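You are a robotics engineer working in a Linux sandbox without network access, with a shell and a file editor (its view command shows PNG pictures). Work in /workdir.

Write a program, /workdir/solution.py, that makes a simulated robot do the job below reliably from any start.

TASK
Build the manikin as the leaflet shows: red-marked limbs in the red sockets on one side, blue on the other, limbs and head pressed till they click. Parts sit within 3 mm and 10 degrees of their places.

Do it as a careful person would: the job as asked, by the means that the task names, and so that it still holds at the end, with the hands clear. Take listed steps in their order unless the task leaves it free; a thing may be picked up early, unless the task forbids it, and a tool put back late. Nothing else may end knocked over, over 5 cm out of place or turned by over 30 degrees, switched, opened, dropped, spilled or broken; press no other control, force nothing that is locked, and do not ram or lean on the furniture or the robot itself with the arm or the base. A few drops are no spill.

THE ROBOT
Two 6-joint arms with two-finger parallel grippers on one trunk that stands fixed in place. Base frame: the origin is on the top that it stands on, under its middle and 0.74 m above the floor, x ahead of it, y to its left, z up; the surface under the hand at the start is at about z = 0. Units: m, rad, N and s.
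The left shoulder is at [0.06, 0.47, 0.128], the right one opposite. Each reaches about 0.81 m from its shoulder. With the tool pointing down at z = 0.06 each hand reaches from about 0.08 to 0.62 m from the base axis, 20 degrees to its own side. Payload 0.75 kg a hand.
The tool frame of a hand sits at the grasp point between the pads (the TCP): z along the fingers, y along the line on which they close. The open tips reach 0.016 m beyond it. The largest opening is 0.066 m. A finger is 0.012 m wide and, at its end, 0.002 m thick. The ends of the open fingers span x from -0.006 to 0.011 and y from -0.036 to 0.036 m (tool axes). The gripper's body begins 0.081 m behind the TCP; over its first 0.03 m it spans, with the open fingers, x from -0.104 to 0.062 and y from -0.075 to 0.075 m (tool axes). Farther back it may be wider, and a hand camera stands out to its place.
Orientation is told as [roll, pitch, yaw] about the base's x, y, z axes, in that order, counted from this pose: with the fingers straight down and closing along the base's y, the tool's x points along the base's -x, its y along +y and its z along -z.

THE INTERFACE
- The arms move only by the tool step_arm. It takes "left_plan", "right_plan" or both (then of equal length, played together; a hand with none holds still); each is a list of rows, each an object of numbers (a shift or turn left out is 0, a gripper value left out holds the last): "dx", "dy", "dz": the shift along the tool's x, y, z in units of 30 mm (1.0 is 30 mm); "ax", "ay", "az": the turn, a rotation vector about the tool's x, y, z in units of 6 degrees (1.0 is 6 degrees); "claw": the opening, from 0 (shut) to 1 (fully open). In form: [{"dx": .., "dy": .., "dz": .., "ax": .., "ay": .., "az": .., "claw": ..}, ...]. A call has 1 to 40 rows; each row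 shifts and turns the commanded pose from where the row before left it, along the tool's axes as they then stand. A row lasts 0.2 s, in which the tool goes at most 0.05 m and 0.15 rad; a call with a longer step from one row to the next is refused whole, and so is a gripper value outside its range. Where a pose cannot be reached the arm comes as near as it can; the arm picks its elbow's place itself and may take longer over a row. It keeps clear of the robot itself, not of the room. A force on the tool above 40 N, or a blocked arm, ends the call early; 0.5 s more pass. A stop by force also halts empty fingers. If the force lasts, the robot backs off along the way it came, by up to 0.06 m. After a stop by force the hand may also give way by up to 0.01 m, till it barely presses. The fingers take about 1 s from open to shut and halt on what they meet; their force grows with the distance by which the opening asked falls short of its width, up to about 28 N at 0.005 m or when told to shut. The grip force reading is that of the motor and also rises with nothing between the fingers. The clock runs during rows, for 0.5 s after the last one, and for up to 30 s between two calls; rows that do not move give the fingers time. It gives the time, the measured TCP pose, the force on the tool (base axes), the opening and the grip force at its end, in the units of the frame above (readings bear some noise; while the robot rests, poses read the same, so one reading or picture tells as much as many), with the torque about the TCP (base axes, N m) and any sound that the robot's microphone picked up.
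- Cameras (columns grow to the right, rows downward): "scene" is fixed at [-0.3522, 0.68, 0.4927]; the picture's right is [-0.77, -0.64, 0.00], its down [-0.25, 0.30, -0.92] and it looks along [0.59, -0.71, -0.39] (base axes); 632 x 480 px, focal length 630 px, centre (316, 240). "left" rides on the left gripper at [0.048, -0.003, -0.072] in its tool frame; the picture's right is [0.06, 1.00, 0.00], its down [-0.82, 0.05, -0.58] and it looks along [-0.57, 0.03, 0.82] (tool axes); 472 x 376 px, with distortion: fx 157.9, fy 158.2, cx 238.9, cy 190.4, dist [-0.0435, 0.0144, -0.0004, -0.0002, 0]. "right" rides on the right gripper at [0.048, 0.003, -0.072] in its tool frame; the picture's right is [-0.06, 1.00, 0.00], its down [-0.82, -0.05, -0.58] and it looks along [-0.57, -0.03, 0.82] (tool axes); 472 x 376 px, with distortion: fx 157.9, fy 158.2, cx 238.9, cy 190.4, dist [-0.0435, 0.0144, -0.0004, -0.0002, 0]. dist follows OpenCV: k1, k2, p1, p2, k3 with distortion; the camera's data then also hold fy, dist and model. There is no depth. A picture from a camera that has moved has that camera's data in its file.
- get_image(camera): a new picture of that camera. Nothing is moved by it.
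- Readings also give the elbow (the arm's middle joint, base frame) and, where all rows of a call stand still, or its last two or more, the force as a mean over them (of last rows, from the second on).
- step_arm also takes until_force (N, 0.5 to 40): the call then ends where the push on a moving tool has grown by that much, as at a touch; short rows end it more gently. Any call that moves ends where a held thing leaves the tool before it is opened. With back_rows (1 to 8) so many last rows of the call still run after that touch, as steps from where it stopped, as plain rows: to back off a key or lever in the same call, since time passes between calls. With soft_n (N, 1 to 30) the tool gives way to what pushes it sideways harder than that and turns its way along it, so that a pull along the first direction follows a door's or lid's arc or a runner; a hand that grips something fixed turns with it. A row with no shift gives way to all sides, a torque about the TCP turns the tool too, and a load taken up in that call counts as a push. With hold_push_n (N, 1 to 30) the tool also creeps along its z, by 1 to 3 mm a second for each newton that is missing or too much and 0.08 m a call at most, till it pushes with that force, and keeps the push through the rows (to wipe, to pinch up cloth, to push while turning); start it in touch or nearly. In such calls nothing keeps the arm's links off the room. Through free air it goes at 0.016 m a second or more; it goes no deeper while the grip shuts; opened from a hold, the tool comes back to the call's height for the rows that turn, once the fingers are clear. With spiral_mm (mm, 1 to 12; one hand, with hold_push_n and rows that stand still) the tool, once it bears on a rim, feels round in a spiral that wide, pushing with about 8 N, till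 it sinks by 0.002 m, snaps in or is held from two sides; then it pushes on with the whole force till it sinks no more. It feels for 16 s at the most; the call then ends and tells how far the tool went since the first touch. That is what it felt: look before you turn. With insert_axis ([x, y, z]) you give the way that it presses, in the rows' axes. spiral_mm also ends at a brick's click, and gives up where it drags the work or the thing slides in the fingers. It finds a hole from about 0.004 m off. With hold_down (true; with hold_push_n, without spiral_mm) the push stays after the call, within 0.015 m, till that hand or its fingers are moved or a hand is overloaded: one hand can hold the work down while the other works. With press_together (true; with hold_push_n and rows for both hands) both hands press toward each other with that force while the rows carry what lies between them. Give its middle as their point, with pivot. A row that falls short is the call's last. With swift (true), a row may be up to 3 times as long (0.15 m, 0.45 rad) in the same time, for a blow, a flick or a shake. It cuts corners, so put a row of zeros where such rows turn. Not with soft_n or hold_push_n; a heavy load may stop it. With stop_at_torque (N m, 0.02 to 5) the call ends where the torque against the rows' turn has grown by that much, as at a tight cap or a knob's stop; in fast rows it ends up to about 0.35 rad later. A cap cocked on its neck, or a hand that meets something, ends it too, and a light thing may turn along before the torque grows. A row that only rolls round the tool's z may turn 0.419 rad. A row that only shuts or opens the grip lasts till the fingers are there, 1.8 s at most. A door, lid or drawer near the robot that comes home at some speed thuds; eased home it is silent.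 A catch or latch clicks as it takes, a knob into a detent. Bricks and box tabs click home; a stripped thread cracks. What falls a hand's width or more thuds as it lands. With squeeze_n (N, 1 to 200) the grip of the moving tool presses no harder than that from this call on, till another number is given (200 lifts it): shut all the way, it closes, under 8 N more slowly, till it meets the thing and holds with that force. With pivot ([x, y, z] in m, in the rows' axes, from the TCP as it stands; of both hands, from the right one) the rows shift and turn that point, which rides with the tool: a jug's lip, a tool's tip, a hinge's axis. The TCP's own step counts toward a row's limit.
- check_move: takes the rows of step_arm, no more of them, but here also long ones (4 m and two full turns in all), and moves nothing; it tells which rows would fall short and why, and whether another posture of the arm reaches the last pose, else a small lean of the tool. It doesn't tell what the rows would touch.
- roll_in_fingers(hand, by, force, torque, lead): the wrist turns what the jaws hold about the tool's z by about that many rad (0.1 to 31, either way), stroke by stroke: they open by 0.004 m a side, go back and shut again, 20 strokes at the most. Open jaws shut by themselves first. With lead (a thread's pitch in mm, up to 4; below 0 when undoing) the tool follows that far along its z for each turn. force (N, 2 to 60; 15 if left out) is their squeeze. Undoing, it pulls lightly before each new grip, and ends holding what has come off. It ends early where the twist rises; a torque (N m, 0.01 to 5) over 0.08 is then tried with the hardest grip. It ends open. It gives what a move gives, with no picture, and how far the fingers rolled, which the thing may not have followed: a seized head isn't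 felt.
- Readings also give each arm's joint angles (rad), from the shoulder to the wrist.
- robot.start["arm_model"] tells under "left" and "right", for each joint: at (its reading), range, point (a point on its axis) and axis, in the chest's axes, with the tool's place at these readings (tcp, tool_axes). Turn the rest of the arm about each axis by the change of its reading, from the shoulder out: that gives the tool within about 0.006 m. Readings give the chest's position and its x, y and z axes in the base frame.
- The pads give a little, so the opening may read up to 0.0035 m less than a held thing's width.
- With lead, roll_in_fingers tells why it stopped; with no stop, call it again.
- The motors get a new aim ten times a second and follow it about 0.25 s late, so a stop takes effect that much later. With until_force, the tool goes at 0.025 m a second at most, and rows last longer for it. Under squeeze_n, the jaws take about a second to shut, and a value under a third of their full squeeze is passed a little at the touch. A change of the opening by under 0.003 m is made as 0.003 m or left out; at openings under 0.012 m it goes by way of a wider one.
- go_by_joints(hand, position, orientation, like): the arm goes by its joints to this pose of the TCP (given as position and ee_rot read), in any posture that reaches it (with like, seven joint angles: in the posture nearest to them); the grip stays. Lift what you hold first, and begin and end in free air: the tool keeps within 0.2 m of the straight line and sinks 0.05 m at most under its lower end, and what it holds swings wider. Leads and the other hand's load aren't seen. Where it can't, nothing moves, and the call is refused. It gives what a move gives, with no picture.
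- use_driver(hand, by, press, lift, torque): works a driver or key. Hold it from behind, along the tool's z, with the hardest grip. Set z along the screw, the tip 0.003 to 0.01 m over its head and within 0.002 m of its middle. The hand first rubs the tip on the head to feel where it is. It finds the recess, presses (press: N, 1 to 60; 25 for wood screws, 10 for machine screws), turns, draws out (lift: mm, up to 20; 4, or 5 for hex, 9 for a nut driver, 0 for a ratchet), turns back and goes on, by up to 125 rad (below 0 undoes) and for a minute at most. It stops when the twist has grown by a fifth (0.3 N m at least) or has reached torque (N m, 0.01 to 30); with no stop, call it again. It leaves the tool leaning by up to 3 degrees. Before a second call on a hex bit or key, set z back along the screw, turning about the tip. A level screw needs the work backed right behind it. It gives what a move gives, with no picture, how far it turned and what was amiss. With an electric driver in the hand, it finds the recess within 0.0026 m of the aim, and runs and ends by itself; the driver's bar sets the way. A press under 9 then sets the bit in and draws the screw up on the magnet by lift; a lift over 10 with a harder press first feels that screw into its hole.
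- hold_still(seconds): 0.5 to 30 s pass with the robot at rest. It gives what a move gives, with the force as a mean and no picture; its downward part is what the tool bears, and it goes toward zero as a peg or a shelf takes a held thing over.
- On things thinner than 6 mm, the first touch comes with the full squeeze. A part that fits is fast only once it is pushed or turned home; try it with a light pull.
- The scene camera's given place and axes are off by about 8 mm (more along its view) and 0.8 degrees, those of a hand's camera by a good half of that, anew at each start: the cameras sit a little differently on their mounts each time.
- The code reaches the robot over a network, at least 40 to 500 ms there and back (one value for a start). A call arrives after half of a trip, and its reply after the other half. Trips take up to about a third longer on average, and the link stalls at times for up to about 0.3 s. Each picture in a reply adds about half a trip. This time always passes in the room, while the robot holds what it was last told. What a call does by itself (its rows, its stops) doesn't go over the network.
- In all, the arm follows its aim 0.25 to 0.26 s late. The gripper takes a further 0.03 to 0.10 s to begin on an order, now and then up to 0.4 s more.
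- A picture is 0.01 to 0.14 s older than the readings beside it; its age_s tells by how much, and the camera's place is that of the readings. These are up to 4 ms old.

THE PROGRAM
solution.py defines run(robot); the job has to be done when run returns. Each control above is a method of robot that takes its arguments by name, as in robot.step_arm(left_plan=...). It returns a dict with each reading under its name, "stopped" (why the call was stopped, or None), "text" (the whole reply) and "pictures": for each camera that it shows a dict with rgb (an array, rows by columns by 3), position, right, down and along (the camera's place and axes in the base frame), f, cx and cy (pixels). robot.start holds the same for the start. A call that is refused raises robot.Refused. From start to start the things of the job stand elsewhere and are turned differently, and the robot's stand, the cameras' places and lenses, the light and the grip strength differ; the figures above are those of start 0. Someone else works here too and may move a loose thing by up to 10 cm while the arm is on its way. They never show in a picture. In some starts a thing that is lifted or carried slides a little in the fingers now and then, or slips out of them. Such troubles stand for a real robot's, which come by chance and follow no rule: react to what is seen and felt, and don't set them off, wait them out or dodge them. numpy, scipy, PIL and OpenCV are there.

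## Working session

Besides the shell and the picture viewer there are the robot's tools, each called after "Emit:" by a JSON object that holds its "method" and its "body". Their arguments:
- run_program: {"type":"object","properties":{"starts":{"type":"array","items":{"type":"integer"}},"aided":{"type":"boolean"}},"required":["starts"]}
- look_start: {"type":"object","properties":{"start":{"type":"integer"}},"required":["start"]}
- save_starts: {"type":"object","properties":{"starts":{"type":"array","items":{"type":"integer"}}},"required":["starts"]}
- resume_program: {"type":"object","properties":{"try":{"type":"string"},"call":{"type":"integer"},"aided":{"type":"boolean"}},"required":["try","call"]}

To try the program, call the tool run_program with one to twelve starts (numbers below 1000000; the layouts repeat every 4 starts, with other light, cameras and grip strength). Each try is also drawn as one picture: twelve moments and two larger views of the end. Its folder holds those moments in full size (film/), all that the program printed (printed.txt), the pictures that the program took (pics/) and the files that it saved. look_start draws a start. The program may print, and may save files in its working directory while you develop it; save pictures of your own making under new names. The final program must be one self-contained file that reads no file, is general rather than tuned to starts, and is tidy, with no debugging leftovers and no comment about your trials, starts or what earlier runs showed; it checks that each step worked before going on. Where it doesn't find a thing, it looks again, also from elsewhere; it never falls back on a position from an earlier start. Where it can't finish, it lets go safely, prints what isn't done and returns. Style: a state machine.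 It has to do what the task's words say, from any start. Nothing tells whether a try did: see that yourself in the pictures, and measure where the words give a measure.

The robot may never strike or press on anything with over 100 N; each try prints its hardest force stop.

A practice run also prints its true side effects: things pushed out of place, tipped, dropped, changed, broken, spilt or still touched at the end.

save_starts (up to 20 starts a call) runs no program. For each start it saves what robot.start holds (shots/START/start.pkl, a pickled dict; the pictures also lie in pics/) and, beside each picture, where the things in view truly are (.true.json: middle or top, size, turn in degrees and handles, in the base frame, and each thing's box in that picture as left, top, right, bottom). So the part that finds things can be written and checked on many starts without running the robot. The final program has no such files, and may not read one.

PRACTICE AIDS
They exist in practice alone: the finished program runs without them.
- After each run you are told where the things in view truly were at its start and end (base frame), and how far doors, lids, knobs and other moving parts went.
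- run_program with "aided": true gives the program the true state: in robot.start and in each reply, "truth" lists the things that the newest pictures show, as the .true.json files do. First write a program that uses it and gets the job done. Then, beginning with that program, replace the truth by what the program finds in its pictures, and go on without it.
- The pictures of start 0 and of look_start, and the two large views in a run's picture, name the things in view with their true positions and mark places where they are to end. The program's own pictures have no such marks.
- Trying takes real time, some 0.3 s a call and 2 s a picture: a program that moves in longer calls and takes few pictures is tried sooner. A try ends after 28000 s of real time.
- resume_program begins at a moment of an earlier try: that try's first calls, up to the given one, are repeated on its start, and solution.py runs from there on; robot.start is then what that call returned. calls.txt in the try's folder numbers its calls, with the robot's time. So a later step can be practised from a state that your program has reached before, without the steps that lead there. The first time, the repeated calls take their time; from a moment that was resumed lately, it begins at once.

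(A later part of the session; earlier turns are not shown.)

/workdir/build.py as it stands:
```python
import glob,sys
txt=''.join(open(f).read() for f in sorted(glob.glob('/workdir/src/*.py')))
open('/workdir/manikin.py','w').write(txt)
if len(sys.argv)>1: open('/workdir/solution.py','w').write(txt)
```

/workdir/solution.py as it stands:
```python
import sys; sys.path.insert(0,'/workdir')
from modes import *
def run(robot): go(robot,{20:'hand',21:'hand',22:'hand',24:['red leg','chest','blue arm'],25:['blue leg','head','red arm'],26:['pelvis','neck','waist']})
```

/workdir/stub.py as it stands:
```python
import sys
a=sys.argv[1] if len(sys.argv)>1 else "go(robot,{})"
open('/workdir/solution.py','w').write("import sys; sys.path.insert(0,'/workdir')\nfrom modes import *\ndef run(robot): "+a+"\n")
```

```bash
cd /workdir && cat src/20_camera.py src/25_fit.py
```

```text
# ---------------------------------------------------------------- pictures and calibration

# How far a rig may be from what is told: each joint's zero, the camera on its mount, and the arm's foot on the table.
RIG_SPREAD = np.r_[[2 * DEG] * 6, [0.005] * 3, [0.6 * DEG] * 3, [0.002] * 3, [0.25 * DEG] * 3]


class Rig:
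    """An arm with its camera: what the readings say, and how the truth differs from that."""

    def __init__(self, start, side):
        self.side = side
        self.chain = Chain(start, side)
        self.told_mount = inv(self.chain.tool) @ told_pose(start["pictures"][side])
        self.limits = self.chain.limits + (0.06, -0.06)
        self.limits[2, 0] = 0.45        # the elbow stays bent
        self.cast = np.zeros(2)         # the tint of the light and the camera
        self.correct(np.zeros_like(RIG_SPREAD))

    def correct(self, errors):
        self.errors = errors
        self.mount = nudged(self.told_mount, errors[6:12])
        self.motion = nudged(pose(self.chain.points[1]), errors[12:]) @ pose(-self.chain.points[1])
        self.true = self.chain.changed(errors[:6], self.motion)

    def tool(self, q):
        return self.true.forward(q)[0]

    def solve(self, target, near):
        """The joint readings at which the tool truly is at the target, or None; no joint goes farther past a limit."""
        q = self.true.solve(target, near)
        return q if q is not None and self.excess(q) <= self.excess(near) else None

    def excess(self, q):
        return np.abs(q - np.clip(q, *self.limits.T)).max()

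    def postures(self, target):
        return [q for q in (q - self.errors[:6] for q in self.chain.postures(inv(self.motion) @ target)) if not self.excess(q)]

    def camera_jacobian(self, q):
        """How the camera's pose changes with the errors."""
        T, points, axes = self.true.forward(q)
        eye, R = (T @ self.mount)[:3, 3], T[:3, :3]
        J = np.zeros((6, len(self.errors)))
        J[:3, :6], J[3:, :6] = np.cross(axes, eye - points).T, axes.T
        J[:3, 6:9], J[3:, 9:12] = R, R
        J[:, 12:], J[:3, 15:] = np.eye(6), np.cross(np.eye(3), eye - self.chain.points[1]).T
        return J


def told_pose(picture):
    return pose(picture["position"], axes_matrix([picture[k] for k in ("right", "down", "along")]))


class View:
    """One picture of a hand camera."""

    def __init__(self, picture, rig, q, opening):
        self.rig, self.opening = rig, opening
        self.rgb = np.asarray(picture["rgb"], np.uint8)
        self.size = np.array(self.rgb.shape[1::-1])
        self.focal = np.array([picture["f"], picture.get("fy", picture["f"])])
        self.centre = np.array([picture["cx"], picture["cy"]]) - 0.5
        self.dist = np.array(picture.get("dist", np.zeros(5)), float)
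        self.q = rig.chain.refined(q, told_pose(picture) @ inv(rig.told_mount))
        red, green, blue = np.moveaxis(self.rgb.astype(np.float32), -1, 0)
        self.colour = np.dstack([(red + green + blue) / 3, 1.5 * (red - green), green - blue])
        self.maps, self.other_arm = {}, []
        self.tools = {}     # where each hand was
        self.then = {}      # for things in a hand, what takes them back to where they were
        self.place()

    def place(self):
        self.tool = self.rig.tool(self.q)
        self.pose = self.tool @ self.rig.mount
        self.fingers = hand_things(self.tool, self.opening)[:2]

    def pixels(self, points):
        """Pixel places of points given in the camera's frame."""
        depth = np.maximum(points[..., 2], 0.2 * norm(points[..., :2]) + 1e-6)
        x, y = points[..., 0] / depth, points[..., 1] / depth
        k1, k2, p1, p2, k3 = self.dist
        r = x * x + y * y
        s = np.minimum(r, 4.0)
        radial = 1 + s * (k1 + s * (k2 + s * k3))
        return np.stack([x * radial + 2 * p1 * x * y + p2 * (r + 2 * x * x),
                         y * radial + 2 * p2 * x * y + p1 * (r + 2 * y * y)], -1) * self.focal + self.centre

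    def project(self, points):
        return self.pixels(apply(inv(self.pose), points))

    def contains(self, points, margin=5):
        local = apply(inv(self.pose), points)
        pixels = self.pixels(local)
        return (local[..., 2] > 0.01) & (pixels > margin).all(-1) & (pixels < self.size - 1 - margin).all(-1)

    def rays(self, pixels):
        """Directions of pixels in the camera's frame."""
        flat = ((np.asarray(pixels, float) - self.centre) / self.focal).reshape(-1, 1, 2)
        flat = cv2.undistortPoints(flat, np.eye(3), self.dist)[:, 0]
        return unit(np.c_[flat, np.ones(len(flat))])


def free_pixels(view, things, margin=0):
    """1 where none of the things shows, nor anything within so many pixels of them."""
    mask = np.ones(view.rgb.shape[:2], np.uint8)
    for thing in things:
        for solid in thing.solids:
            points = apply(inv(view.pose) @ thing.pose, solid.surface(thing.spacing))
            if points[:, 2].max() > 0:
                corners = cv2.convexHull(view.pixels(points[points[:, 2] > 0]).astype(np.float32))
                cv2.fillConvexPoly(mask, np.round(corners).astype(np.int32), 0)
    return cv2.erode(mask, np.ones((2 * margin + 1,) * 2))


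def find_features(view):
    sift = cv2.SIFT_create(1200, contrastThreshold=0.012, enable_precise_upscale=True)
    points, looks = sift.detectAndCompute(cv2.cvtColor(view.rgb, cv2.COLOR_RGB2GRAY), free_pixels(view, view.fingers, 8))
    if len(points) < 10:
        return None
    pixels = np.array([point.pt for point in points])
    return pixels, view.rays(pixels), np.sqrt(looks / looks.sum(1, keepdims=True))


def match_features(first, second, baseline, slack):
    """Index pairs of features that look alike and whose rays, given in the base frame, miss each other by less than an angle."""
    (rays, looks), (other_rays, other_looks) = first, second
    planes = unit(np.cross(baseline, rays))
    meeting = (np.abs(planes @ other_rays.T) < slack) & (other_rays @ baseline < (rays @ baseline)[:, None] + slack)
    likeness = np.where(meeting, looks @ other_looks.T, 0.7)
    best = likeness.argmax(1)
    top = -np.partition(-likeness, 1, axis=1)[:, :2]
    mutual = likeness.argmax(0)[best] == np.arange(len(best))
    i = np.flatnonzero(mutual & (1 - top[:, 0] < 0.5 * (1 - top[:, 1])))
    return zip(i, best[i])


def feature_tracks(views, features, slack):
    """Sightings of points that show in several views: view index, point index, pixel, ray."""
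    parent = {}

    def root(key):
        while parent.setdefault(key, key) != key:
            key = parent[key]
        return key

    turned = [(rays @ view.pose[:3, :3].T, looks) for view, (_, rays, looks) in zip(views, features)]
    for i, view in enumerate(views):
        for j, other in enumerate(views[:i]):
            if view.pose[:3, 2] @ other.pose[:3, 2] > 0.2:
                for a, b in match_features(turned[i], turned[j], unit((other.pose - view.pose)[:3, 3]), slack):
                    parent[root((i, a))] = root((j, b))
    groups = {}
    for key in list(parent):
        groups.setdefault(root(key), []).append(key)
    tracks = [g for g in groups.values() if 3 <= len(g) == len({i for i, _ in g})]
    return [np.array(column) for column in zip(*[
        (i, n, features[i][0][k], features[i][1][k]) for n, track in enumerate(tracks) for i, k in track])]


def calibrate(views, rigs):
    """Finds the rigs' errors from features that show in several views; tells whether enough of them agree."""
    found = [(view, features) for view, features in zip(views, map(find_features, views)) if features]
    views, features, count = [view for view, _ in found], [features for _, features in found], 0
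    for slack, scales in ((0.2, (16, 8, 4, 2, 1, 0.5)), (0.015, (1, 0.5, 0.4))):
        sightings = feature_tracks(views, features, slack)
        count = adjust(views, rigs, sightings, scales) if sightings else 0
    for rig in rigs:
        if count > 400:
            rig.cast = measure_cast([view for view in views if view.rig is rig])
        else:
            rig.correct(np.zeros_like(RIG_SPREAD))
    return count > 400


def adjust(views, rigs, sightings, scales):
    """Bundle adjustment, forgiving misses of ever fewer pixels; gives the number of sightings that fit."""
    seen_by, point, pixels, rays = sightings
    cameras = np.array([view.pose for view in views])
    n_views, n_points, n_seen = len(views), point.max() + 1, len(point)
    first = np.unique(point, return_index=True)[1]
    anchors = cameras[seen_by[first], :3, 3]
    directions = np.einsum("nij,nj->ni", cameras[seen_by[first], :3, :3], rays[first])
    groups = [np.flatnonzero(seen_by == i) for i in range(n_views)]

    def misses(offsets):
        local = np.einsum("nji,nj->ni", cameras[seen_by, :3, :3], offsets)
        out = np.empty((n_seen, 2))
        for view, group in zip(views, groups):
            out[group] = view.pixels(local[group]) - pixels[group]
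        return out

    def offsets_at(nearness):
        return directions[point] + nearness[point, None] * (anchors[point] - cameras[seen_by, :3, 3])

    trials = np.array([0.1, 0.3, 0.6, 1, 1.5, 2, 3, 4, 6, 8])
    costs = [np.bincount(point, np.minimum(norm(misses(offsets_at(np.full(n_points, t)))), 40)) for t in trials]
    nearness = trials[np.argmin(costs, 0)]

    size = len(RIG_SPREAD)
    n_free = 6 * n_views + size * len(rigs)
    wobble = np.r_[[0.0003] * 3, [0.06 * DEG] * 3]
    spread = np.tile(RIG_SPREAD, len(rigs))
    lines = np.arange(2 * n_seen).reshape(-1, 2, 1)

    def blocks(values, index, width):
        places = index[:, None, None] * values.shape[2] + np.arange(values.shape[2])
        line, place = np.broadcast_arrays(lines, places)
        return sparse.csr_matrix((values.ravel(), (line.ravel(), place.ravel())), (2 * n_seen, width))

    for scale in np.repeat(scales, 4):
        offsets = offsets_at(nearness)
        miss = misses(offsets)
        weight = (norm(miss) < 5 * scale) / np.sqrt(1 + (norm(miss) / scale) ** 2) / 0.4
        slope = np.stack([misses(offsets + 1e-6 * e) - miss for e in np.eye(3)], -1) * 1e6 * weight[:, None, None]
        across = unit(np.cross(directions, [0.3, 0.2, 1.0]))
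        across = np.stack([across, np.cross(directions, across)], -1)
        baseline = anchors[point] - cameras[seen_by, :3, 3]
        A = blocks(np.concatenate([-slope * nearness[point, None, None], np.cross(slope, offsets[:, None])], -1),
                   seen_by, n_free)
        B = blocks(slope @ np.concatenate([across[point], baseline[..., None]], -1), point, 3 * n_points)
        residual = (miss * weight[:, None]).ravel()
        D = (B.T @ B + sparse.diags(np.tile([9, 9, 0.25], n_points))).tobsr((3, 3))
        D.data = np.linalg.inv(D.data)
        AB = A.T @ B
        H = (A.T @ A - AB @ D @ AB.T).toarray()
        g = A.T @ residual - AB @ (D @ (B.T @ residual))

        ties, slack = np.zeros((6 * n_views, n_free)), np.zeros(6 * n_views)
        for i, view in enumerate(views):
            rows, at = slice(6 * i, 6 * i + 6), 6 * n_views + size * rigs.index(view.rig)
            ties[rows, rows] = np.diag(1 / wobble)
            ties[rows, at:at + size] = -view.rig.camera_jacobian(view.q) / wobble[:, None]
            slack[rows] = gap(cameras[i], view.pose) / wobble
        H += ties.T @ ties + np.diag(np.r_[np.zeros(6 * n_views), spread ** -2])
        g += ties.T @ slack + np.r_[np.zeros(6 * n_views), np.concatenate([r.errors for r in rigs]) / spread ** 2]

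        step = -np.linalg.solve(H, g)
        moves = -(D @ (B.T @ residual + AB.T @ step)).reshape(-1, 3)
        directions = directions + np.einsum("nij,nj->ni", across, moves[:, :2])
        nearness = np.clip(nearness + moves[:, 2], -0.1, 15)
        for rig, change in zip(rigs, step[6 * n_views:].reshape(-1, size)):
            rig.correct(rig.errors + change)
        for i, view in enumerate(views):
            cameras[i] = nudged(cameras[i], step[6 * i:6 * i + 6])
            view.place()
    return int((norm(misses(offsets_at(nearness))) < 1).sum())


# ---------------------------------------------------------------- fitting shapes to pictures

# Colour of each material as log(red / green) and log(green / blue), then the spread of each.
COLOURS = {"wood": (0.14, 0.27, 0.11, 0.15), "peg": (0.14, 0.27, 0.11, 0.15), "holder": (0.27, 0.34, 0.15, 0.18),
           "base": (0.29, 0.21, 0.15, 0.14), "metal": (0.01, 0.05, 0.1, 0.1), "paper": (0.08, 0.14, 0.09, 0.12)}
TABLE_COLOUR = (-0.10, 0.15)
VIEW_SPREAD = np.r_[[0.0007] * 3, [0.12 * DEG] * 3]       # how well a camera's pose is known
Fit = namedtuple("Fit", "pose score count")
FITS = 0.15     # the share of an outline that lies on edges if the thing is there


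def spread_of(shift, height, lean, turn):
    """A pose's uncertainty, from millimetres sideways and up, and degrees of lean and turn."""
    return np.r_[np.array([shift, shift, height]) / 1000, np.array([lean, lean, turn]) * DEG]


def tints(view):
    """For each pixel its red value, and its log(red / green) and log(green / blue) without the camera's cast."""
    rgb = cv2.GaussianBlur(view.rgb.astype(np.float32), (0, 0), 0.6)
    return rgb[..., 0], *np.moveaxis(-np.diff(np.log(rgb + 10)) - view.rig.cast.astype(np.float32), -1, 0)


def likeness(view, material):
    """For each pixel, from 0 to 1, how much it looks like the material."""
    if material not in view.maps:
        red, a, b = tints(view)
        if material in COLOURS:
            a0, b0, sa, sb = COLOURS[material]
            rich = np.clip(np.minimum((330 - red) / 200, red / 60), 0.3, 1)       # colours pale in glare and in the dark
            like = np.exp(-0.25 * ((((a - rich * a0) / sa) ** 2 + ((b - rich * b0) / sb) ** 2) / (0.3 + 0.7 * rich) ** 2) ** 2)
        else:
            like = {"red": 2.5 * (a - b - 0.1), "blue": 0.4 - 2 * (a + b), "hole": 0.9 * (4.9 - np.log(red + 10)),
                    "table": (a < -0.04) & (b > 0.04) & (red > 35) & (red < 215)}[material]
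        view.maps[material] = np.clip(like, 0, 1).astype(np.float32)
    return view.maps[material]


def sample(image, pixels):
    pixels = np.asarray(pixels, np.float32)
    return cv2.remap(image, pixels[..., 0], pixels[..., 1], cv2.INTER_LINEAR, borderMode=cv2.BORDER_REPLICATE)


def visible_outline(view, thing, scene, spacing=2.5):
    """The outline that should show in the view: points and normals in the thing's frame, and solid numbers."""
    pixel = 1 / view.focal[0]
    eye = apply(inv(thing.pose), view.pose[:3, 3])
    pieces = [solid.outline(eye, spacing * pixel) for solid in thing.solids]
    points, normals = (np.vstack(column) for column in zip(*pieces))
    index = np.concatenate([np.full(len(piece[0]), i) for i, piece in enumerate(pieces)])
    keep = view.contains(apply(thing.pose, points)) & (thing.distance(apply(thing.pose, points)) > -0.0004)
    points, normals, index = points[keep], normals[keep], index[keep]
    materials = np.array([solid.material for solid in thing.solids])[index]
    depth, rays = norm(points - eye), unit(points - eye)
    keep = np.ones(len(points), bool)
    for other in scene + view.fingers + view.other_arm:
        T = inv(other.pose) @ thing.pose
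        origin = apply(T, eye)
        beside, within = (unit(rays + k * pixel * normals) @ T[:3, :3].T for k in (1.5, -1.5))
        for i, solid in enumerate(other.solids):
            live = keep & ~((index == i) & (other is thing))
            run = solid.entry(origin, beside[live])
            hidden = np.where(materials[live] == solid.material, np.isfinite(run), run < depth[live] - 0.004)
            keep[live] = ~hidden & (solid.entry(origin, within[live]) > depth[live] - 0.004)
    return points[keep], normals[keep], index[keep]


def find_edges(view, points, normals, materials, reach):
    """Edges along the normal of each outline point: its pixel and normal, their offsets and merits."""
    pixels = view.project(points)
    local = view.project(points + 1e-4 * np.cross(normals, unit(points - view.pose[:3, 3]))) - pixels
    along = unit(local)
    across = along[:, ::-1] * (1, -1)
    across *= np.sign(((view.project(points + 1e-4 * normals) - pixels) * across).sum(1))[:, None]
    steps = np.arange(-reach - 2, reach + 2.1, 0.5)
    line = pixels[:, None] + steps[:, None] * across[:, None]
    strips = [sample(view.colour, line + k * along[:, None]) for k in (-1, 0, 1)]
    colour = sum(strips) / 3
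    slope = norm(colour[:, 2:] - colour[:, :-2]) / (colour[:, 1:-1, 0] + 25)
    skew = (norm(strips[2] - strips[0]) / (colour[..., 0] + 25))[:, 4:-4]
    like = np.empty(line.shape[:2], np.float32)
    for material in set(materials):
        like[materials == material] = sample(likeness(view, material), line[materials == material])
    before, here, after = slope[:, 2:-4], slope[:, 3:-3], slope[:, 4:-2]
    inside, outside = np.maximum(like[:, :-8], like[:, 2:-6]), like[:, 8:]
    merit = ((here >= before) & (here > after)) * here / (here + 0.08) * np.clip(inside - 0.7 * outside, 0, 1)
    merit /= 1 + (1.5 * skew / (here + 1e-6)) ** 2
    merit *= 0.6 / (merit.max(1, keepdims=True) + 0.1)      # a faint edge counts if it has no rival
    offsets = steps[4:-4] + 0.25 * np.clip((after - before) / np.maximum(2 * here - before - after, 1e-6), -1, 1)
    return pixels, across, offsets, merit


def pick_edges(offsets, merit, moved, width):
    """The likeliest edge of each line once the outline has moved: its distance and weight."""
    distance = offsets - moved[:, None]
    vote = merit * np.exp(-0.5 * (distance / width) ** 2)
    rows, best = np.arange(len(vote)), vote.argmax(1)
    return distance[rows, best], vote[rows, best]


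def outline_lines(view, thing, scene, reach):
    """For the thing's outline in a view: how each point moves with the thing, and the edges across it."""
    points, normals, index = visible_outline(view, thing, scene)
    if len(points) < 4:
        return None
    points, normals = apply(thing.pose, points), normals @ thing.pose[:3, :3].T
    materials = np.array([solid.material for solid in thing.solids])[index]
    pixels, across, offsets, merit = find_edges(view, points, normals, materials, reach)
    slope = np.stack([((view.project(points + 1e-6 * e) - pixels) * across).sum(1) * 1e6 for e in np.eye(3)], 1)
    return points, slope, offsets, merit


def fit(guesses, views, scene, widths=(3, 1.5, 1, 0.8), focus=None):
    """Lays the outlines of things on their edges, while each view may give a little.

    A guess is a thing, the spread of its pose, and the point (in its frame) about which it may turn.
    The outline near the focus counts most.
    Gives for each its new pose, the share of its outline that lies on edges, and that outline's number of points.
    """
    things, views = [guess[0].at(guess[0].pose) for guess in guesses], [copy(view) for view in views]
    spread = np.concatenate([guess[1] for guess in guesses] + [VIEW_SPREAD] * len(views))
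    drift = np.zeros(len(spread))
    for turn, width in enumerate(widths):
        reach, columns = int(3 * width + 7) if turn == 0 else 6, []
        pivots = [apply(thing.pose, guess[2]) for thing, guess in zip(things, guesses)]
        for i, (k, view) in product(range(len(things)), enumerate(views, len(things))):
            shown = [thing.at(view.then.get(thing.name, pose()) @ thing.pose) for thing in things]
            lines = outline_lines(view, shown[i], scene + shown, reach)
            if lines:
                points, slope = lines[:2]
                J = np.zeros((len(points), len(spread)))
                J[:, 6 * i:6 * i + 6] = np.c_[slope, np.cross(points - pivots[i], slope)]
                J[:, 6 * k:6 * k + 6] = -np.c_[slope, np.cross(points - view.pose[:3, 3], slope)]
                stress = np.ones(len(J)) if focus is None else 0.5 + 3 * np.exp(-(norm(points - focus) / 0.016) ** 2)
                columns.append((J, *lines[2:], stress, np.full(len(J), i)))
        if not columns:
            return [Fit(guess[0].pose, 0.0, 0) for guess in guesses]
        J, offsets, merit, stress, owner = (np.concatenate(column) for column in zip(*columns))
        step = np.zeros(len(spread))
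        if turn == 0:
            for i in set(owner):
                own = slice(6 * i, 6 * i + 6)
                step[own] = best_guess(J[owner == i, own], merit[owner == i], spread[own], reach)
            width = width / 1.5
        for _ in range(5):
            distance, weight = pick_edges(offsets, merit, J @ step, width)
            weight = weight * stress
            step = step + np.linalg.solve((J.T * weight) @ J + np.diag(spread ** -2.0),
                                          J.T @ (weight * distance) - (drift + step) / spread ** 2)
        drift += step
        for body, pivot, change in zip(things + views, pivots + [view.pose[:3, 3] for view in views], step.reshape(-1, 6)):
            body.pose = nudged(pose(pivot), change) @ pose(-pivot) @ body.pose
    votes = pick_edges(offsets, merit, J @ step, 1.0)[1]
    return [Fit(thing.pose, votes[owner == i].sum() / (np.sum(owner == i) + 5), np.sum(owner == i)) for i, thing in enumerate(things)]


def search(guess, views, scene, wide):
    """Fits one thing from many first poses within a wide spread, and gives the best fit."""
    thing, spread, pivot = guess
    pivot, fits = pose(apply(thing.pose, pivot)), []
    for step in [np.zeros(6)] + [sign * 1.3 * axis for axis in np.diag(wide)[wide > spread] for sign in (1, -1)]:
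        start = thing.at(nudged(pivot, step) @ inv(pivot) @ thing.pose)
        fits.append(fit([(start, *guess[1:])], views, scene, (3, 2, 1))[0])
    return max(fits, key=lambda found: found.score - 0.004 * np.sum((gap(found.pose @ inv(thing.pose) @ pivot, pivot) / wide) ** 2))


def best_guess(J, merit, spread, reach):
    """Of many random steps within the spread, the one that puts most of the outline near edges."""
    some = slice(None, None, max(1, len(J) // 400))
    steps = np.random.default_rng(0).normal(size=(1500, 6)) * np.linspace(0, 1.3, 1500)[:, None]
    places = np.arange(merit.shape[1])
    votes = (merit[some, :, None] * np.exp(-0.5 * ((places[:, None] - places) / 3) ** 2)).max(1)
    columns = np.round(2 * ((steps * spread) @ J[some].T + reach)).astype(int) + 1
    gains = np.pad(votes, ((0, 0), (1, 1)))[np.arange(len(votes)), np.clip(columns, 0, len(places) + 1)].mean(1)
    return steps[np.argmax(gains - 0.002 * (steps ** 2).sum(1))] * spread
```

```bash
cd /workdir && cat src/27_find.py; cat hv.py ps.py; export OMP_NUM_THREADS=1; python build.py; time N=1 python hv.py 027_start25 247
```

```text
# ---------------------------------------------------------------- finding things on the table

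CELL = 0.005
FIELD = np.array([(-0.2, -0.5, CELL), (0.68, 0.5, 0.16)])       # corners of the space that is searched
FOUND = 0.2     # how well a thing has to fit to count as found
ROUND, REVERSIBLE = ("waist", "neck", "head"), ("waist", "neck")
ANY_YAW = np.arange(0, 360, 8)
YAWS = {"leaflet": np.arange(-140, -39, 2), "pelvis": np.arange(-180, 0, 8), **dict.fromkeys(ROUND, np.zeros(1))}


def measure_cast(views):
    """The tint of one camera's views, from the colour of the table."""
    points = np.mgrid[0:0.4:0.01, -0.35:0.35:0.01, 0:1].reshape(3, -1).T
    logs = []
    for view in views:
        x, y = np.round(view.project(points[view.contains(points)])).astype(int).T
        logs.append(np.log(view.rgb[y, x][free_pixels(view, view.fingers)[y, x] > 0] + 10.0))
    colours = -np.diff(np.vstack(logs))
    return np.median(colours[colours[:, 0] < np.quantile(colours[:, 0], 0.8)], 0) - TABLE_COLOUR


def has_moved(thing, view, scene):
    """Whether the table shows where the foot of a thing should be."""
    solid = max(thing.solids, key=lambda solid: solid.volume)
    points = solid.surface(0.004)
    points = points[apply(thing.pose, points)[:, 2] < 0.025]
    points = points[::1 + len(points) // 300]
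    outward = unit((points @ solid.planes[:, :3].T + solid.planes[:, 3] > -0.001) @ solid.planes[:, :3])
    points = apply(thing.pose, points - 0.005 * outward)
    points = points[view.contains(points) & (norm(points - view.pose[:3, 3]) < 0.6)]
    points = points[unhidden(view.pose[:3, 3], points, scene + hand_things(view.tool, view.opening) + view.other_arm)]
    table = likeness(view, "table") * free_pixels(view, view.fingers, 10)
    return len(points) > 30 and sample(table, view.project(points)[None]).mean() > 0.06


def agreement(views, points, known=()):
    """For a 2-D array of points, the share of the views in which each looks wooden, red and blue.

    Where known things show, a view says little.
    """
    total = np.zeros((*points.shape[:2], 4), np.float32)
    for view in views:
        wooden = np.max([likeness(view, material) for material in ("wood", "holder", "base")], 0)
        layers = np.dstack([wooden, likeness(view, "red"), likeness(view, "blue"), np.ones_like(wooden)])
        layers[free_pixels(view, known, 1) == 0] = (0.04, 0, 0, 0.08)
        layers *= free_pixels(view, view.fingers)[..., None]
        for rows in (slice(first, first + 16) for first in range(0, len(points), 16)):
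            local = apply(inv(view.pose), points[rows]).astype(np.float32)
            weights = np.maximum(unit(local)[..., 2:] - 0.3, 0) / norm(local)[..., None] ** 2
            total[rows] += cv2.remap(layers, view.pixels(local).astype(np.float32), None, cv2.INTER_LINEAR) * weights
    return total[..., :3] / (total[..., 3:] + 1.5)


def marks_merit(thing, views):
    """From -1 to 1, how much more the coloured marks of a thing show their own colour than the other."""
    merits = [sign * np.subtract(*agreement(views, apply(thing.pose, [0.8 * solid.vertices + 0.2 * solid.middle]))[0, :, 1:].T).mean()
              for solid in thing.solids for sign, colour in ((1, "red"), (-1, "blue")) if solid.material == colour]
    return np.mean(merits) if merits else 0.0


def probes(thing):
    """Points in and around a thing, the first of them low and deep; for each a layer of the field, its value and a weight."""
    corners = apply(thing.pose, thing.corners)
    low, high = np.maximum(corners.min(0) - 0.012, (-1, -1, CELL)), np.minimum(corners.max(0) + 0.012, (1, 1, FIELD[1, 2] - CELL))
    strength = 0.94
    if thing.name == "leaflet":     # paper looks half like wood, and only its lower front is seen from all round
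        high, strength = np.minimum(high, (1, -0.07, 0.015)), 0.75
    points = np.random.default_rng(0).uniform(low, high, (4000, 3))
    points = points[np.abs(thing.distance(points)) < 0.015][:300]
    points = points[np.argsort(thing.distance(points) + 0.2 * points[:, 2])]
    eyes = (low + high) / 2 + loft([(0.45, 0.1), (0.35, 0.3)], sides=7) - (0, 0.3 * (strength < 0.9), 0)
    covered = strength * np.mean([~unhidden(eye, 2 * points - eye, [thing]) for eye in eyes], 0)
    groups = [(points, np.zeros(len(points), int), covered, np.full(len(points), 1 / len(points) / covered.var()))]
    groups += [(apply(thing.pose, [solid.middle]), [layer], [1.0], [0.1]) for solid in thing.solids
               for layer, colour in ((1, "red"), (2, "blue")) if solid.material == colour]
    return [np.concatenate(column) for column in zip(*groups)]


def attitudes(thing):
    """Poses in which a fallen part may lie on the table or on something low; a limb may also lean."""
    centre = np.average([solid.vertices.mean(0) for solid in thing.solids], 0, [solid.volume for solid in thing.solids])
    fine, coarse = sphere(2000), sphere(200)
    if thing.name in ROUND:
        fine = np.c_[norm(fine[:, :2]), np.zeros(len(fine)), fine[:, 2]]
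    heights, rough = (((centre - thing.corners) @ ups.T).max(0) for ups in (fine, coarse))
    rests = [(up, z) for up, height in zip(fine, heights) for z in (0, 0.02)
             if height <= heights[fine @ up > 0.94].min() and (up[2] > -0.5 or thing.name not in REVERSIBLE)]
    if thing.name in JOINTS:
        rests += [(up, 0) for up in coarse[rough < heights.min() + 0.02]]
    return [pose(UP * (z - (thing.corners @ up).min()), towards(up).T) for up, z in rests]


class Field:
    """What the views agree on, cell by cell."""

    def __init__(self, views, known=()):
        self.views, self.scene = views, []
        self.points = np.stack(np.meshgrid(*[np.arange(low, high, CELL) for low, high in FIELD.T], indexing="ij"), -1, dtype=np.float32)
        self.values = agreement(views, self.points.reshape(len(self.points), -1, 3), known).reshape(self.points.shape)
        for thing in known:
            self.claim(thing)

    def claim(self, thing):
        """Leaves what a thing fills out of later searches."""
        for points, values in zip(self.points, self.values):
            cells = (values[..., 0] > 0.25) & (norm(points - apply(thing.pose, thing.middle)) < thing.radius + 0.01)
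            if cells.any():
                values[cells] *= (thing.distance(points[cells]) > 0.005)[:, None]
        self.scene.append(thing)

    def guesses(self, thing, yaws):
        """Poses that suit a thing that is shifted and turned on the table, each with its misfit; the best come first."""
        points, layers, values, weights = probes(thing)
        anchor = points[0] * (1, 1, 0)
        cells = np.argwhere(self.values[:, :, round(points[0, 2] / CELL) - 1, 0] > 0.55 * values[0])
        strides = np.array(self.values.strides) // self.values.itemsize
        offsets = [np.round((points - anchor) @ rot(UP * yaw).T / CELL - UP).astype(int) @ strides[:3] + layers for yaw in yaws]
        misfits = np.array([np.concatenate([(self.values.take(some[:, None] + offset, mode="clip") - values) ** 2 @ weights
                                            for some in np.array_split(cells @ strides[:2], 20)]) for offset in offsets])
        turns = np.array([rot(UP * yaw) @ (apply(thing.pose, thing.middle) - anchor) for yaw in yaws])
        middles = FIELD[0, :2] + CELL * cells + turns[:, None, :2]
        while misfits.min(initial=np.inf) < np.inf:
            turn, cell = np.unravel_index(misfits.argmin(), misfits.shape)
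            yield misfits[turn, cell], flat_pose(*(FIELD[0, :2] + CELL * cells[cell]), 0, yaws[turn]) @ pose(-anchor) @ thing.pose
            misfits[(norm(middles - middles[turn, cell]) < 0.03) & (np.cos(yaws - yaws[turn]) > -0.3)[:, None]] = np.inf

    def views_of(self, thing):
        """The nearest views that show a thing."""
        middle = apply(thing.pose, [thing.middle])
        views = [view for view in self.views
                 if view.contains(middle, 15)[0] and unhidden(view.pose[:3, 3], middle, view.fingers + self.scene)[0]]
        return sorted(views, key=lambda view: norm(view.pose[:3, 3] - middle[0]))[:8]

    def best_fit(self, thing, poses, spread):
        best = Fit(thing.pose, 0.0, 0)
        for where in poses:
            views = self.views_of(thing.at(where))
            found = fit([(thing.at(where), spread, thing.middle)], views, self.scene, (2, 1, 0.8))[0]
            found = found._replace(score=found.score + 0.2 * marks_merit(thing.at(found.pose), views))
            best = max(best, found, key=lambda fit: fit.score)
        return best

    def find(self, thing, before):
        """The best fit of a thing that stands upright: where it was before, or clearly better anywhere else on the table."""
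        guesses = [where for _, where in islice(self.guesses(thing, YAWS.get(thing.name, ANY_YAW) * DEG), 4)]
        anew, again = (self.best_fit(thing, poses, spread_of(3, 0.7, 0.01, 5)) for poses in (guesses, [before]))
        return anew if anew.score > max(again.score + 0.04, FOUND) or again.score <= FOUND else again

    def find_fallen(self, thing, seats):
        """The best fit of a part that may lie anyhow, or have dropped into one of its seats."""
        spread = spread_of(3, 3, 5, 5) if thing.name in JOINTS else spread_of(3, 1, 2, 5)
        guesses = [guess for T in attitudes(thing) for guess in islice(self.guesses(thing.at(T), ANY_YAW * DEG), 3)]
        poses = [where for _, where in sorted(guesses, key=lambda guess: guess[0])[:24]]
        leans = [pose(), *(pose(rotation=rot(axis)) for axis in loft([(0, 0.2)], sides=6))]
        best = self.best_fit(thing, poses + [seat @ lean for seat, lean in product(seats, leans)], spread)
        middle = pose(thing.middle)
        rolls = [best.pose @ middle @ flat_pose(0, 0, 0, roll) @ inv(middle) for roll in np.arange(0, 360, 30) * DEG]
        return best if thing.name in ROUND else self.best_fit(thing, rolls, spread)
# planning-only dry run of pick / offer / carry
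from gp import *
def teleport(j):
    def travel(arm,q,watchful=False):
        room=j.room(arm); t=time.time(); c=room.route(room.porch(arm.q),room.porch(q))
        if c is None: print('     NO ROUTE',arm.side,'%.0fs'%(time.time()-t)); return False
        arm.q=q; return True
    j.travel=travel
    for a in j.arms:
        a.settle=lambda *x,**k:0; a.move=lambda *x,**k:True
        a.grip=lambda o,a=a,**k:setattr(a,'opening',min(o,.066))
def dry(j,say=print,skip=False):
    """plans the present part; gives number of handovers or None"""
    teleport(j); t=time.time(); passes=0
    for a in j.arms: a.q=a.rig.postures(outlook(a.rig,*ASIDE))[0]
    try:
        if skip:
            T=j.tiers; j.tiers=lambda a:islice(T(a),1,None); j.choose(); j.tiers=T
        else: j.choose()
        while passes<5:
            a=j.arm; g=j.grasp; j.tried.append((a.side,g.tool[:3,:3]))
            say('   %s %s %s at %s %s c%.1f m%.1f %.0fs'%(j.name,a.side,'final' if g.final else 'spare',f1(1000*g.tool[:3,3]),ht(g.tool),j.way.clearance*1e3,j.way.merit*1e3,time.time()-t),f1(1000*j.thing(j.name).pose[:3,3]))
            a.opening=min(g.opening,.066); 
            if not j.bring(a,j.way.postures[0]):
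                (j.offer if j.hands() else j.choose)(); continue
            o=j.other(a); a.q=j.way.postures[3]; a.load=j.things[j.name].at(inv(g.tool)); a.opening=g.width-.002; j.held=g; j.carries=0; j.loosen()
            if o.load: o.load=None; o.opening+=.007; o.q=o.rig.solve(o.tool@BACK,o.q)
            if j.carry()==j.align:
                j.things[j.name].pose=j.place_of(j.name)@j.turn; j.built.append(j.name); j.checked.append(j.name); j.tried=[]; a.load=None; return passes
            j.offer(); passes+=1
    except Trouble as e: say('   TROUBLE',e,'%.0fs'%(time.time()-t))
    for a in j.arms: a.load=None
if __name__=='__main__':
    j=job(sys.argv[1],int(sys.argv[2]))
    for _ in range(int(os.environ.get("N",9))):
        if len(j.built)==9: break
        if dry(j,skip=len(sys.argv)>3) is None:
            j.things[j.name].pose=j.place_of(j.name); j.built.append(j.name); j.tried=[]
import sys,glob,re
for f in sorted(g for a in sys.argv[1:] for g in glob.glob(f'runs/{a}_*/out.txt')):
    D={}; st=n=None; out=[]
    for l in open(f):
        m=re.match(r'#(\d+) (\w+) (.*?) t\d+ real',l)
        if m:
            st,n=m[2],m[3]; d=D.setdefault(n,dict(insert=0,push=0,align=0,tilt=[],F=[]))
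            if st in d: d[st]+=1
            if st=='push': d['F'].append(0)
        elif st=='check' and l.startswith('   fit '+n) and 'tilt' in l: d['tilt'].append(l.strip().split('/')[-1])
        elif st=='push' and l.startswith('    lean'): d['F'][-1]=max(d['F'][-1],int(l.split()[2]))
    print(f[5:-8].replace('start',''),' | '.join('%s %d%s'%(''.join(w[0] for w in n.split()) if ' ' in n else n[:2],d['insert'],' P%s t%s'%(','.join(map(str,d['F'])),','.join(d['tilt'])) if d['push'] else '') for n,d in D.items() if d['insert']))
   blue leg left spare at [-27.2 10.6 127.9] (-24, 74) c2.5 m-0.6 12s [291. -48.7 12.4]
   blue leg right final at [-7.1 -12.5 81.7] (77, 67) c10.0 m9.6 14s [-37.2 61.6 282.9]
real	0m15.052s
user	0m14.650s
sys	0m0.100s
```

```bash
cd /workdir && export OMP_NUM_THREADS=1 && grep -n "(1, 1, 0)" src/*.py; sed -i 's/\* (1, 1, 0)/* FLAT/g' src/*.py && grep -n "(1, 1, 0)" src/*.py; python build.py && python stub.py && cat solution.py && python -c "import manikin"
```

```text
src/27_find.py:116:        anchor = points[0] * (1, 1, 0)
src/35_plan.py:14:    return tool, np.array([points[1] * (1, 1, 0), points[1], points[2], points[4], tool[:3, 3] - 0.15 * tool[:3, 2]])
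src/35_plan.py:75:        for direction in unit([UP, back, UP + back, back * (1, 1, 0), UP + side, UP - side]) if here < ROOMY else []:
src/50_shop.py:150:        axis = np.cross(unit((tool[:3, 3] - arm.chain.points[1]) * (1, 1, 0)), UP)
import sys; sys.path.insert(0,'/workdir')
from modes import *
def run(robot): go(robot,{})
```

Emit:
{"method": "run_program", "body": {"starts": [28,29,30,31,32,33,34,35], "aided": true}}

```text
start 28: the program ran to its end; ended at 1178 s after 634 calls; force stops 0; side effects: none; picture: runs/028_start28/film.png
truly, at the start (base frame, m): manikin stand middle [0.22, 0.08, 0.149], turned -89.0 degrees; manikin pelvis middle [0.131, -0.045, 0.016], turned -117.0 degrees; manikin waist ball middle [0.079, 0.071, 0.009], turned -81.0 degrees; manikin chest middle [0.04, 0.226, 0.029], turned -58.0 degrees; manikin neck middle [0.156, -0.145, 0.008], turned -112.0 degrees; straight manikin leg middle [0.27, 0.218, 0.084], turned -85.0 degrees; bent manikin leg middle [0.244, -0.094, 0.084], turned -91.0 degrees; raised manikin arm middle [0.261, 0.333, 0.15], turned -85.0 degrees; hanging manikin arm middle [0.235, -0.216, 0.07], turned -91.0 degrees; manikin head middle [0.047, -0.185, 0.02], turned -123.0 degrees; leaflet middle [0.485, 0.155, 0.133], turned -88.0 degrees; limb holder middle [0.242, -0.151, 0.053], turned -91.0 degrees; limb holder middle [0.268, 0.263, 0.053], turned -85.0 degrees
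truly, at the end (base frame, m): manikin stand middle [0.221, 0.08, 0.149], turned -90.0 degrees; manikin pelvis middle [0.221, 0.08, 0.177], turned -93.0 degrees; manikin waist ball middle [0.221, 0.08, 0.202], turned -43.0 degrees; manikin chest middle [0.221, 0.08, 0.24], turned -92.0 degrees; manikin neck middle [0.22, 0.08, 0.277], turned -90.0 degrees; straight manikin leg middle [0.214, 0.099, 0.084], turned -90.0 degrees; bent manikin leg middle [0.21, 0.055, 0.084], turned -89.0 degrees; raised manikin arm middle [0.223, 0.142, 0.299], turned -93.0 degrees; hanging manikin arm middle [0.213, 0.021, 0.22], turned -91.0 degrees; manikin head middle [0.22, 0.08, 0.304], turned 88.0 degrees; limb holder middle [0.268, 0.263, 0.053], turned -85.0 degrees; ink pad middle [0.065, -0.72, 0.147], turned -90.0 degrees; leaflet middle [0.485, 0.155, 0.133], turned -88.0 degrees

start 29: the program ran to its end; ended at 1253 s after 671 calls; force stops 0; side effects: none; picture: runs/028_start29/film.png
truly, at the start (base frame, m): manikin stand middle [0.299, 0.053, 0.149], turned -72.0 degrees; manikin pelvis middle [0.15, 0.027, 0.016], turned -83.0 degrees; manikin waist ball middle [0.071, 0.064, 0.009], turned -104.0 degrees; manikin chest middle [0.039, 0.165, 0.029], turned -53.0 degrees; manikin neck middle [0.131, -0.047, 0.008], turned -103.0 degrees; straight manikin leg middle [0.332, 0.247, 0.084], turned -69.0 degrees; bent manikin leg middle [0.338, -0.088, 0.084], turned -121.0 degrees; raised manikin arm middle [0.293, 0.356, 0.15], turned -69.0 degrees; hanging manikin arm middle [0.267, -0.188, 0.07], turned -121.0 degrees; leaflet middle [0.532, 0.031, 0.133], turned -88.0 degrees; limb holder middle [0.306, -0.135, 0.053], turned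 -121.0 degrees; limb holder middle [0.318, 0.29, 0.053], turned -69.0 degrees
truly, at the end (base frame, m): manikin stand middle [0.298, 0.054, 0.149], turned -72.0 degrees; manikin pelvis middle [0.298, 0.054, 0.177], turned -68.0 degrees; manikin waist ball middle [0.298, 0.054, 0.202], turned 1.0 degrees; manikin chest middle [0.298, 0.054, 0.24], turned -69.0 degrees; manikin neck middle [0.298, 0.054, 0.277], turned 35.0 degrees; straight manikin leg middle [0.286, 0.07, 0.084], turned -72.0 degrees; bent manikin leg middle [0.296, 0.027, 0.084], turned -73.0 degrees; raised manikin arm middle [0.275, 0.112, 0.3], turned -68.0 degrees; hanging manikin arm middle [0.314, -0.003, 0.22], turned -69.0 degrees; manikin head middle [0.298, 0.054, 0.304], turned 98.0 degrees; limb holder middle [0.318, 0.29, 0.053], turned -69.0 degrees; ink pad middle [0.065, -0.72, 0.147], turned -90.0 degrees

start 30: the program ran to its end; ended at 1426 s after 852 calls; force stops 0; side effects: none; picture: runs/028_start30/film.png
truly, at the start (base frame, m): manikin stand middle [0.24, -0.018, 0.149], turned -97.0 degrees; manikin pelvis middle [0.111, -0.026, 0.016], turned -107.0 degrees; manikin waist ball middle [0.105, 0.062, 0.009], turned -103.0 degrees; manikin chest middle [0.016, 0.186, 0.029], turned -102.0 degrees; manikin neck middle [0.025, -0.164, 0.008], turned -94.0 degrees; straight manikin leg middle [0.206, 0.203, 0.084], turned -107.0 degrees; bent manikin leg middle [0.232, -0.179, 0.084], turned -103.0 degrees; raised manikin arm middle [0.242, 0.313, 0.15], turned -107.0 degrees; hanging manikin arm middle [0.197, -0.297, 0.07], turned -103.0 degrees; manikin head middle [0.032, -0.23, 0.02], turned -91.0 degrees; limb holder middle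 [0.218, -0.235, 0.053], turned -103.0 degrees; limb holder middle [0.222, 0.245, 0.053], turned -107.0 degrees
truly, at the end (base frame, m): manikin stand middle [0.241, -0.017, 0.149], turned -96.0 degrees; manikin pelvis middle [0.24, -0.017, 0.177], turned -96.0 degrees; manikin waist ball middle [0.24, -0.017, 0.202], turned -48.0 degrees; manikin chest middle [0.24, -0.017, 0.24], turned -95.0 degrees; manikin neck middle [0.241, -0.017, 0.277], turned 93.0 degrees; straight manikin leg middle [0.236, 0.002, 0.084], turned -97.0 degrees; bent manikin leg middle [0.228, -0.042, 0.084], turned -97.0 degrees; raised manikin arm middle [0.246, 0.045, 0.299], turned -96.0 degrees; hanging manikin arm middle [0.23, -0.076, 0.22], turned -94.0 degrees; manikin head middle [0.24, -0.017, 0.304], turned 130.0 degrees; limb holder middle [0.223, 0.244, 0.053], turned -105.0 degrees; limb holder middle [0.218, -0.235, 0.053], turned -103.0 degrees

start 31: the program ran to its end; ended at 1523 s after 933 calls; force stops 0; side effects: none; picture: runs/028_start31/film.png
truly, at the start (base frame, m): manikin stand middle [0.282, 0.024, 0.149], turned -93.0 degrees; manikin pelvis middle [0.166, -0.008, 0.016], turned -77.0 degrees; manikin waist ball middle [0.108, 0.078, 0.009], turned -115.0 degrees; manikin chest middle [0.154, 0.269, 0.029], turned -79.0 degrees; manikin neck middle [0.164, -0.104, 0.008], turned -115.0 degrees; straight manikin leg middle [0.316, 0.171, 0.084], turned -56.0 degrees; bent manikin leg middle [0.287, -0.147, 0.084], turned -114.0 degrees; raised manikin arm middle [0.254, 0.268, 0.15], turned -56.0 degrees; hanging manikin arm middle [0.231, -0.256, 0.07], turned -114.0 degrees; manikin head middle [0.152, -0.272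, 0.02], turned -74.0 degrees; leaflet middle [0.509, 0.065, 0.133], turned -87.0 degrees; limb holder middle [0.293, 0.209, 0.053], turned -56.0 degrees; limb holder middle [0.262, -0.198, 0.053], turned -114.0 degrees
truly, at the end (base frame, m): manikin stand middle [0.282, 0.025, 0.149], turned -93.0 degrees; manikin pelvis middle [0.282, 0.025, 0.177], turned -94.0 degrees; manikin waist ball middle [0.282, 0.025, 0.202], turned -54.0 degrees; manikin chest middle [0.282, 0.025, 0.24], turned -101.0 degrees; manikin neck middle [0.282, 0.025, 0.277], turned -130.0 degrees; straight manikin leg middle [0.277, 0.045, 0.084], turned -94.0 degrees; bent manikin leg middle [0.27, 0.0, 0.084], turned -94.0 degrees; raised manikin arm middle [0.294, 0.086, 0.3], turned -101.0 degrees; hanging manikin arm middle [0.266, -0.032, 0.22], turned -99.0 degrees; manikin head middle [0.282, 0.025, 0.304], turned 52.0 degrees; ink pad middle [0.065, -0.72, 0.147], turned -90.0 degrees; limb holder middle [0.292, 0.21, 0.053], turned -57.0 degrees; limb holder middle [0.26, -0.201, 0.053], turned -113.0 degrees

start 32: the program ran to its end; ended at 1705 s after 1090 calls; force stops 0; side effects: none; picture: runs/028_start32/film.png
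truly, at the start (base frame, m): manikin stand middle [0.22, 0.08, 0.149], turned -89.0 degrees; manikin pelvis middle [0.131, -0.045, 0.016], turned -117.0 degrees; manikin waist ball middle [0.079, 0.071, 0.009], turned -81.0 degrees; manikin chest middle [0.04, 0.226, 0.029], turned -58.0 degrees; manikin neck middle [0.156, -0.145, 0.008], turned -112.0 degrees; straight manikin leg middle [0.27, 0.218, 0.084], turned -85.0 degrees; bent manikin leg middle [0.244, -0.094, 0.084], turned -91.0 degrees; raised manikin arm middle [0.261, 0.333, 0.15], turned -85.0 degrees; hanging manikin arm middle [0.235, -0.216, 0.07], turned -91.0 degrees; manikin head middle [0.047, -0.185, 0.02], turned -123.0 degrees; limb holder middle [0.242, -0.151, 0.053], turned -91.0 degrees; leaflet middle [0.485, 0.155, 0.133], turned -88.0 degrees; limb holder middle [0.268, 0.263, 0.053], turned -85.0 degrees
truly, at the end (base frame, m): manikin stand middle [0.219, 0.08, 0.149], turned -90.0 degrees; manikin pelvis middle [0.219, 0.08, 0.177], turned -87.0 degrees; manikin waist ball middle [0.219, 0.08, 0.202], turned -46.0 degrees; manikin chest middle [0.219, 0.08, 0.24], turned -89.0 degrees; manikin neck middle [0.219, 0.08, 0.277], turned -112.0 degrees; straight manikin leg middle [0.212, 0.099, 0.084], turned -90.0 degrees; bent manikin leg middle [0.208, 0.054, 0.084], turned -89.0 degrees; raised manikin arm middle [0.217, 0.142, 0.299], turned -87.0 degrees; hanging manikin arm middle [0.214, 0.02, 0.22], turned -89.0 degrees; manikin head middle [0.219, 0.08, 0.304], turned -88.0 degrees; limb holder middle [0.268, 0.263, 0.053], turned -85.0 degrees; ink pad middle [0.065, -0.72, 0.147], turned -90.0 degrees; leaflet middle [0.485, 0.155, 0.133], turned -88.0 degrees

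start 33: the program ran to its end; ended at 1423 s after 921 calls; force stops 0; side effects: none; picture: runs/028_start33/film.png
truly, at the start (base frame, m): manikin stand middle [0.299, 0.053, 0.149], turned -72.0 degrees; manikin pelvis middle [0.15, 0.027, 0.016], turned -83.0 degrees; manikin waist ball middle [0.071, 0.064, 0.009], turned -104.0 degrees; manikin chest middle [0.039, 0.165, 0.029], turned -53.0 degrees; manikin neck middle [0.131, -0.047, 0.008], turned -103.0 degrees; straight manikin leg middle [0.332, 0.247, 0.084], turned -69.0 degrees; bent manikin leg middle [0.338, -0.088, 0.084], turned -121.0 degrees; raised manikin arm middle [0.293, 0.356, 0.15], turned -69.0 degrees; hanging manikin arm middle [0.267, -0.188, 0.07], turned -121.0 degrees; manikin head middle [0.048, -0.128, 0.02], turned -117.0 degrees; limb holder middle [0.306, -0.135, 0.053], turned -121.0 degrees; leaflet middle [0.532, 0.031, 0.133], turned -88.0 degrees; limb holder middle [0.318, 0.29, 0.053], turned -69.0 degrees
truly, at the end (base frame, m): manikin stand middle [0.3, 0.051, 0.149], turned -73.0 degrees; manikin pelvis middle [0.299, 0.051, 0.177], turned -69.0 degrees; manikin waist ball middle [0.3, 0.051, 0.202], turned -150.0 degrees; manikin chest middle [0.299, 0.051, 0.24], turned -73.0 degrees; manikin neck middle [0.299, 0.051, 0.277], turned 47.0 degrees; straight manikin leg middle [0.288, 0.068, 0.084], turned -74.0 degrees; bent manikin leg middle [0.297, 0.024, 0.084], turned -75.0 degrees; raised manikin arm middle [0.281, 0.11, 0.299], turned -73.0 degrees; hanging manikin arm middle [0.312, -0.007, 0.22], turned -71.0 degrees; manikin head middle [0.3, 0.052, 0.304], turned 112.0 degrees; limb holder middle [0.318, 0.29,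 0.053], turned -69.0 degrees; ink pad middle [0.065, -0.72, 0.147], turned -90.0 degrees

start 34: the program ran to its end; ended at 1132 s after 661 calls; force stops 0; side effects: none; picture: runs/028_start34/film.png
truly, at the start (base frame, m): manikin stand middle [0.24, -0.018, 0.149], turned -97.0 degrees; manikin pelvis middle [0.111, -0.026, 0.016], turned -107.0 degrees; manikin waist ball middle [0.105, 0.062, 0.009], turned -103.0 degrees; manikin chest middle [0.016, 0.186, 0.029], turned -102.0 degrees; manikin neck middle [0.025, -0.164, 0.008], turned -94.0 degrees; straight manikin leg middle [0.206, 0.203, 0.084], turned -107.0 degrees; bent manikin leg middle [0.232, -0.179, 0.084], turned -103.0 degrees; hanging manikin arm middle [0.197, -0.297, 0.07], turned -103.0 degrees; manikin head middle [0.032, -0.23, 0.02], turned -91.0 degrees; limb holder middle [0.222, 0.245, 0.053], turned -107.0 degrees; limb holder middle [0.218, -0.235, 0.053], turned -103.0 degrees; leaflet middle [0.443, 0.067, 0.133], turned -92.0 degrees
truly, at the end (base frame, m): manikin stand middle [0.241, -0.017, 0.149], turned -97.0 degrees; manikin pelvis middle [0.241, -0.018, 0.177], turned -99.0 degrees; manikin waist ball middle [0.241, -0.017, 0.202], turned -69.0 degrees; manikin chest middle [0.241, -0.018, 0.24], turned -102.0 degrees; manikin neck middle [0.241, -0.018, 0.277], turned 93.0 degrees; straight manikin leg middle [0.237, 0.002, 0.084], turned -97.0 degrees; bent manikin leg middle [0.228, -0.041, 0.084], turned -98.0 degrees; raised manikin arm middle [0.254, 0.043, 0.3], turned -101.0 degrees; hanging manikin arm middle [0.223, -0.074, 0.22], turned -102.0 degrees; manikin head middle [0.241, -0.018, 0.304], turned 102.0 degrees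; limb holder middle [0.222, 0.245, 0.053], turned -107.0 degrees; limb holder middle [0.218, -0.236, 0.053], turned -104.0 degrees

start 35: the program ran to its end; ended at 1743 s after 831 calls; force stops 0; side effects: none; picture: runs/028_start35/film.png
truly, at the start (base frame, m): manikin stand middle [0.282, 0.024, 0.149], turned -93.0 degrees; manikin pelvis middle [0.166, -0.008, 0.016], turned -77.0 degrees; manikin waist ball middle [0.108, 0.078, 0.009], turned -115.0 degrees; manikin chest middle [0.154, 0.269, 0.029], turned -79.0 degrees; manikin neck middle [0.164, -0.104, 0.008], turned -115.0 degrees; straight manikin leg middle [0.316, 0.171, 0.084], turned -56.0 degrees; bent manikin leg middle [0.287, -0.147, 0.084], turned -114.0 degrees; raised manikin arm middle [0.254, 0.268, 0.15], turned -56.0 degrees; hanging manikin arm middle [0.231, -0.256, 0.07], turned -114.0 degrees; manikin head middle [0.152, -0.272, 0.02], turned -74.0 degrees; leaflet middle [0.509, 0.065, 0.133], turned -87.0 degrees; limb holder middle [0.262, -0.198, 0.053], turned -114.0 degrees; limb holder middle [0.293, 0.209, 0.053], turned -56.0 degrees
truly, at the end (base frame, m): manikin stand middle [0.282, 0.024, 0.149], turned -93.0 degrees; manikin pelvis middle [0.282, 0.024, 0.177], turned -91.0 degrees; manikin waist ball middle [0.282, 0.023, 0.202], turned -33.0 degrees; manikin chest middle [0.282, 0.024, 0.24], turned -92.0 degrees; manikin neck middle [0.282, 0.024, 0.277], turned -141.0 degrees; straight manikin leg middle [0.277, 0.043, 0.084], turned -94.0 degrees; bent manikin leg middle [0.27, -0.001, 0.084], turned -93.0 degrees; raised manikin arm middle [0.286, 0.085, 0.3], turned -95.0 degrees; hanging manikin arm middle [0.274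, -0.036, 0.22], turned -91.0 degrees; manikin head middle [0.282, 0.024, 0.304], turned 46.0 degrees; limb holder middle [0.293, 0.21, 0.053], turned -56.0 degrees; limb holder middle [0.261, -0.199, 0.053], turned -113.0 degrees
```

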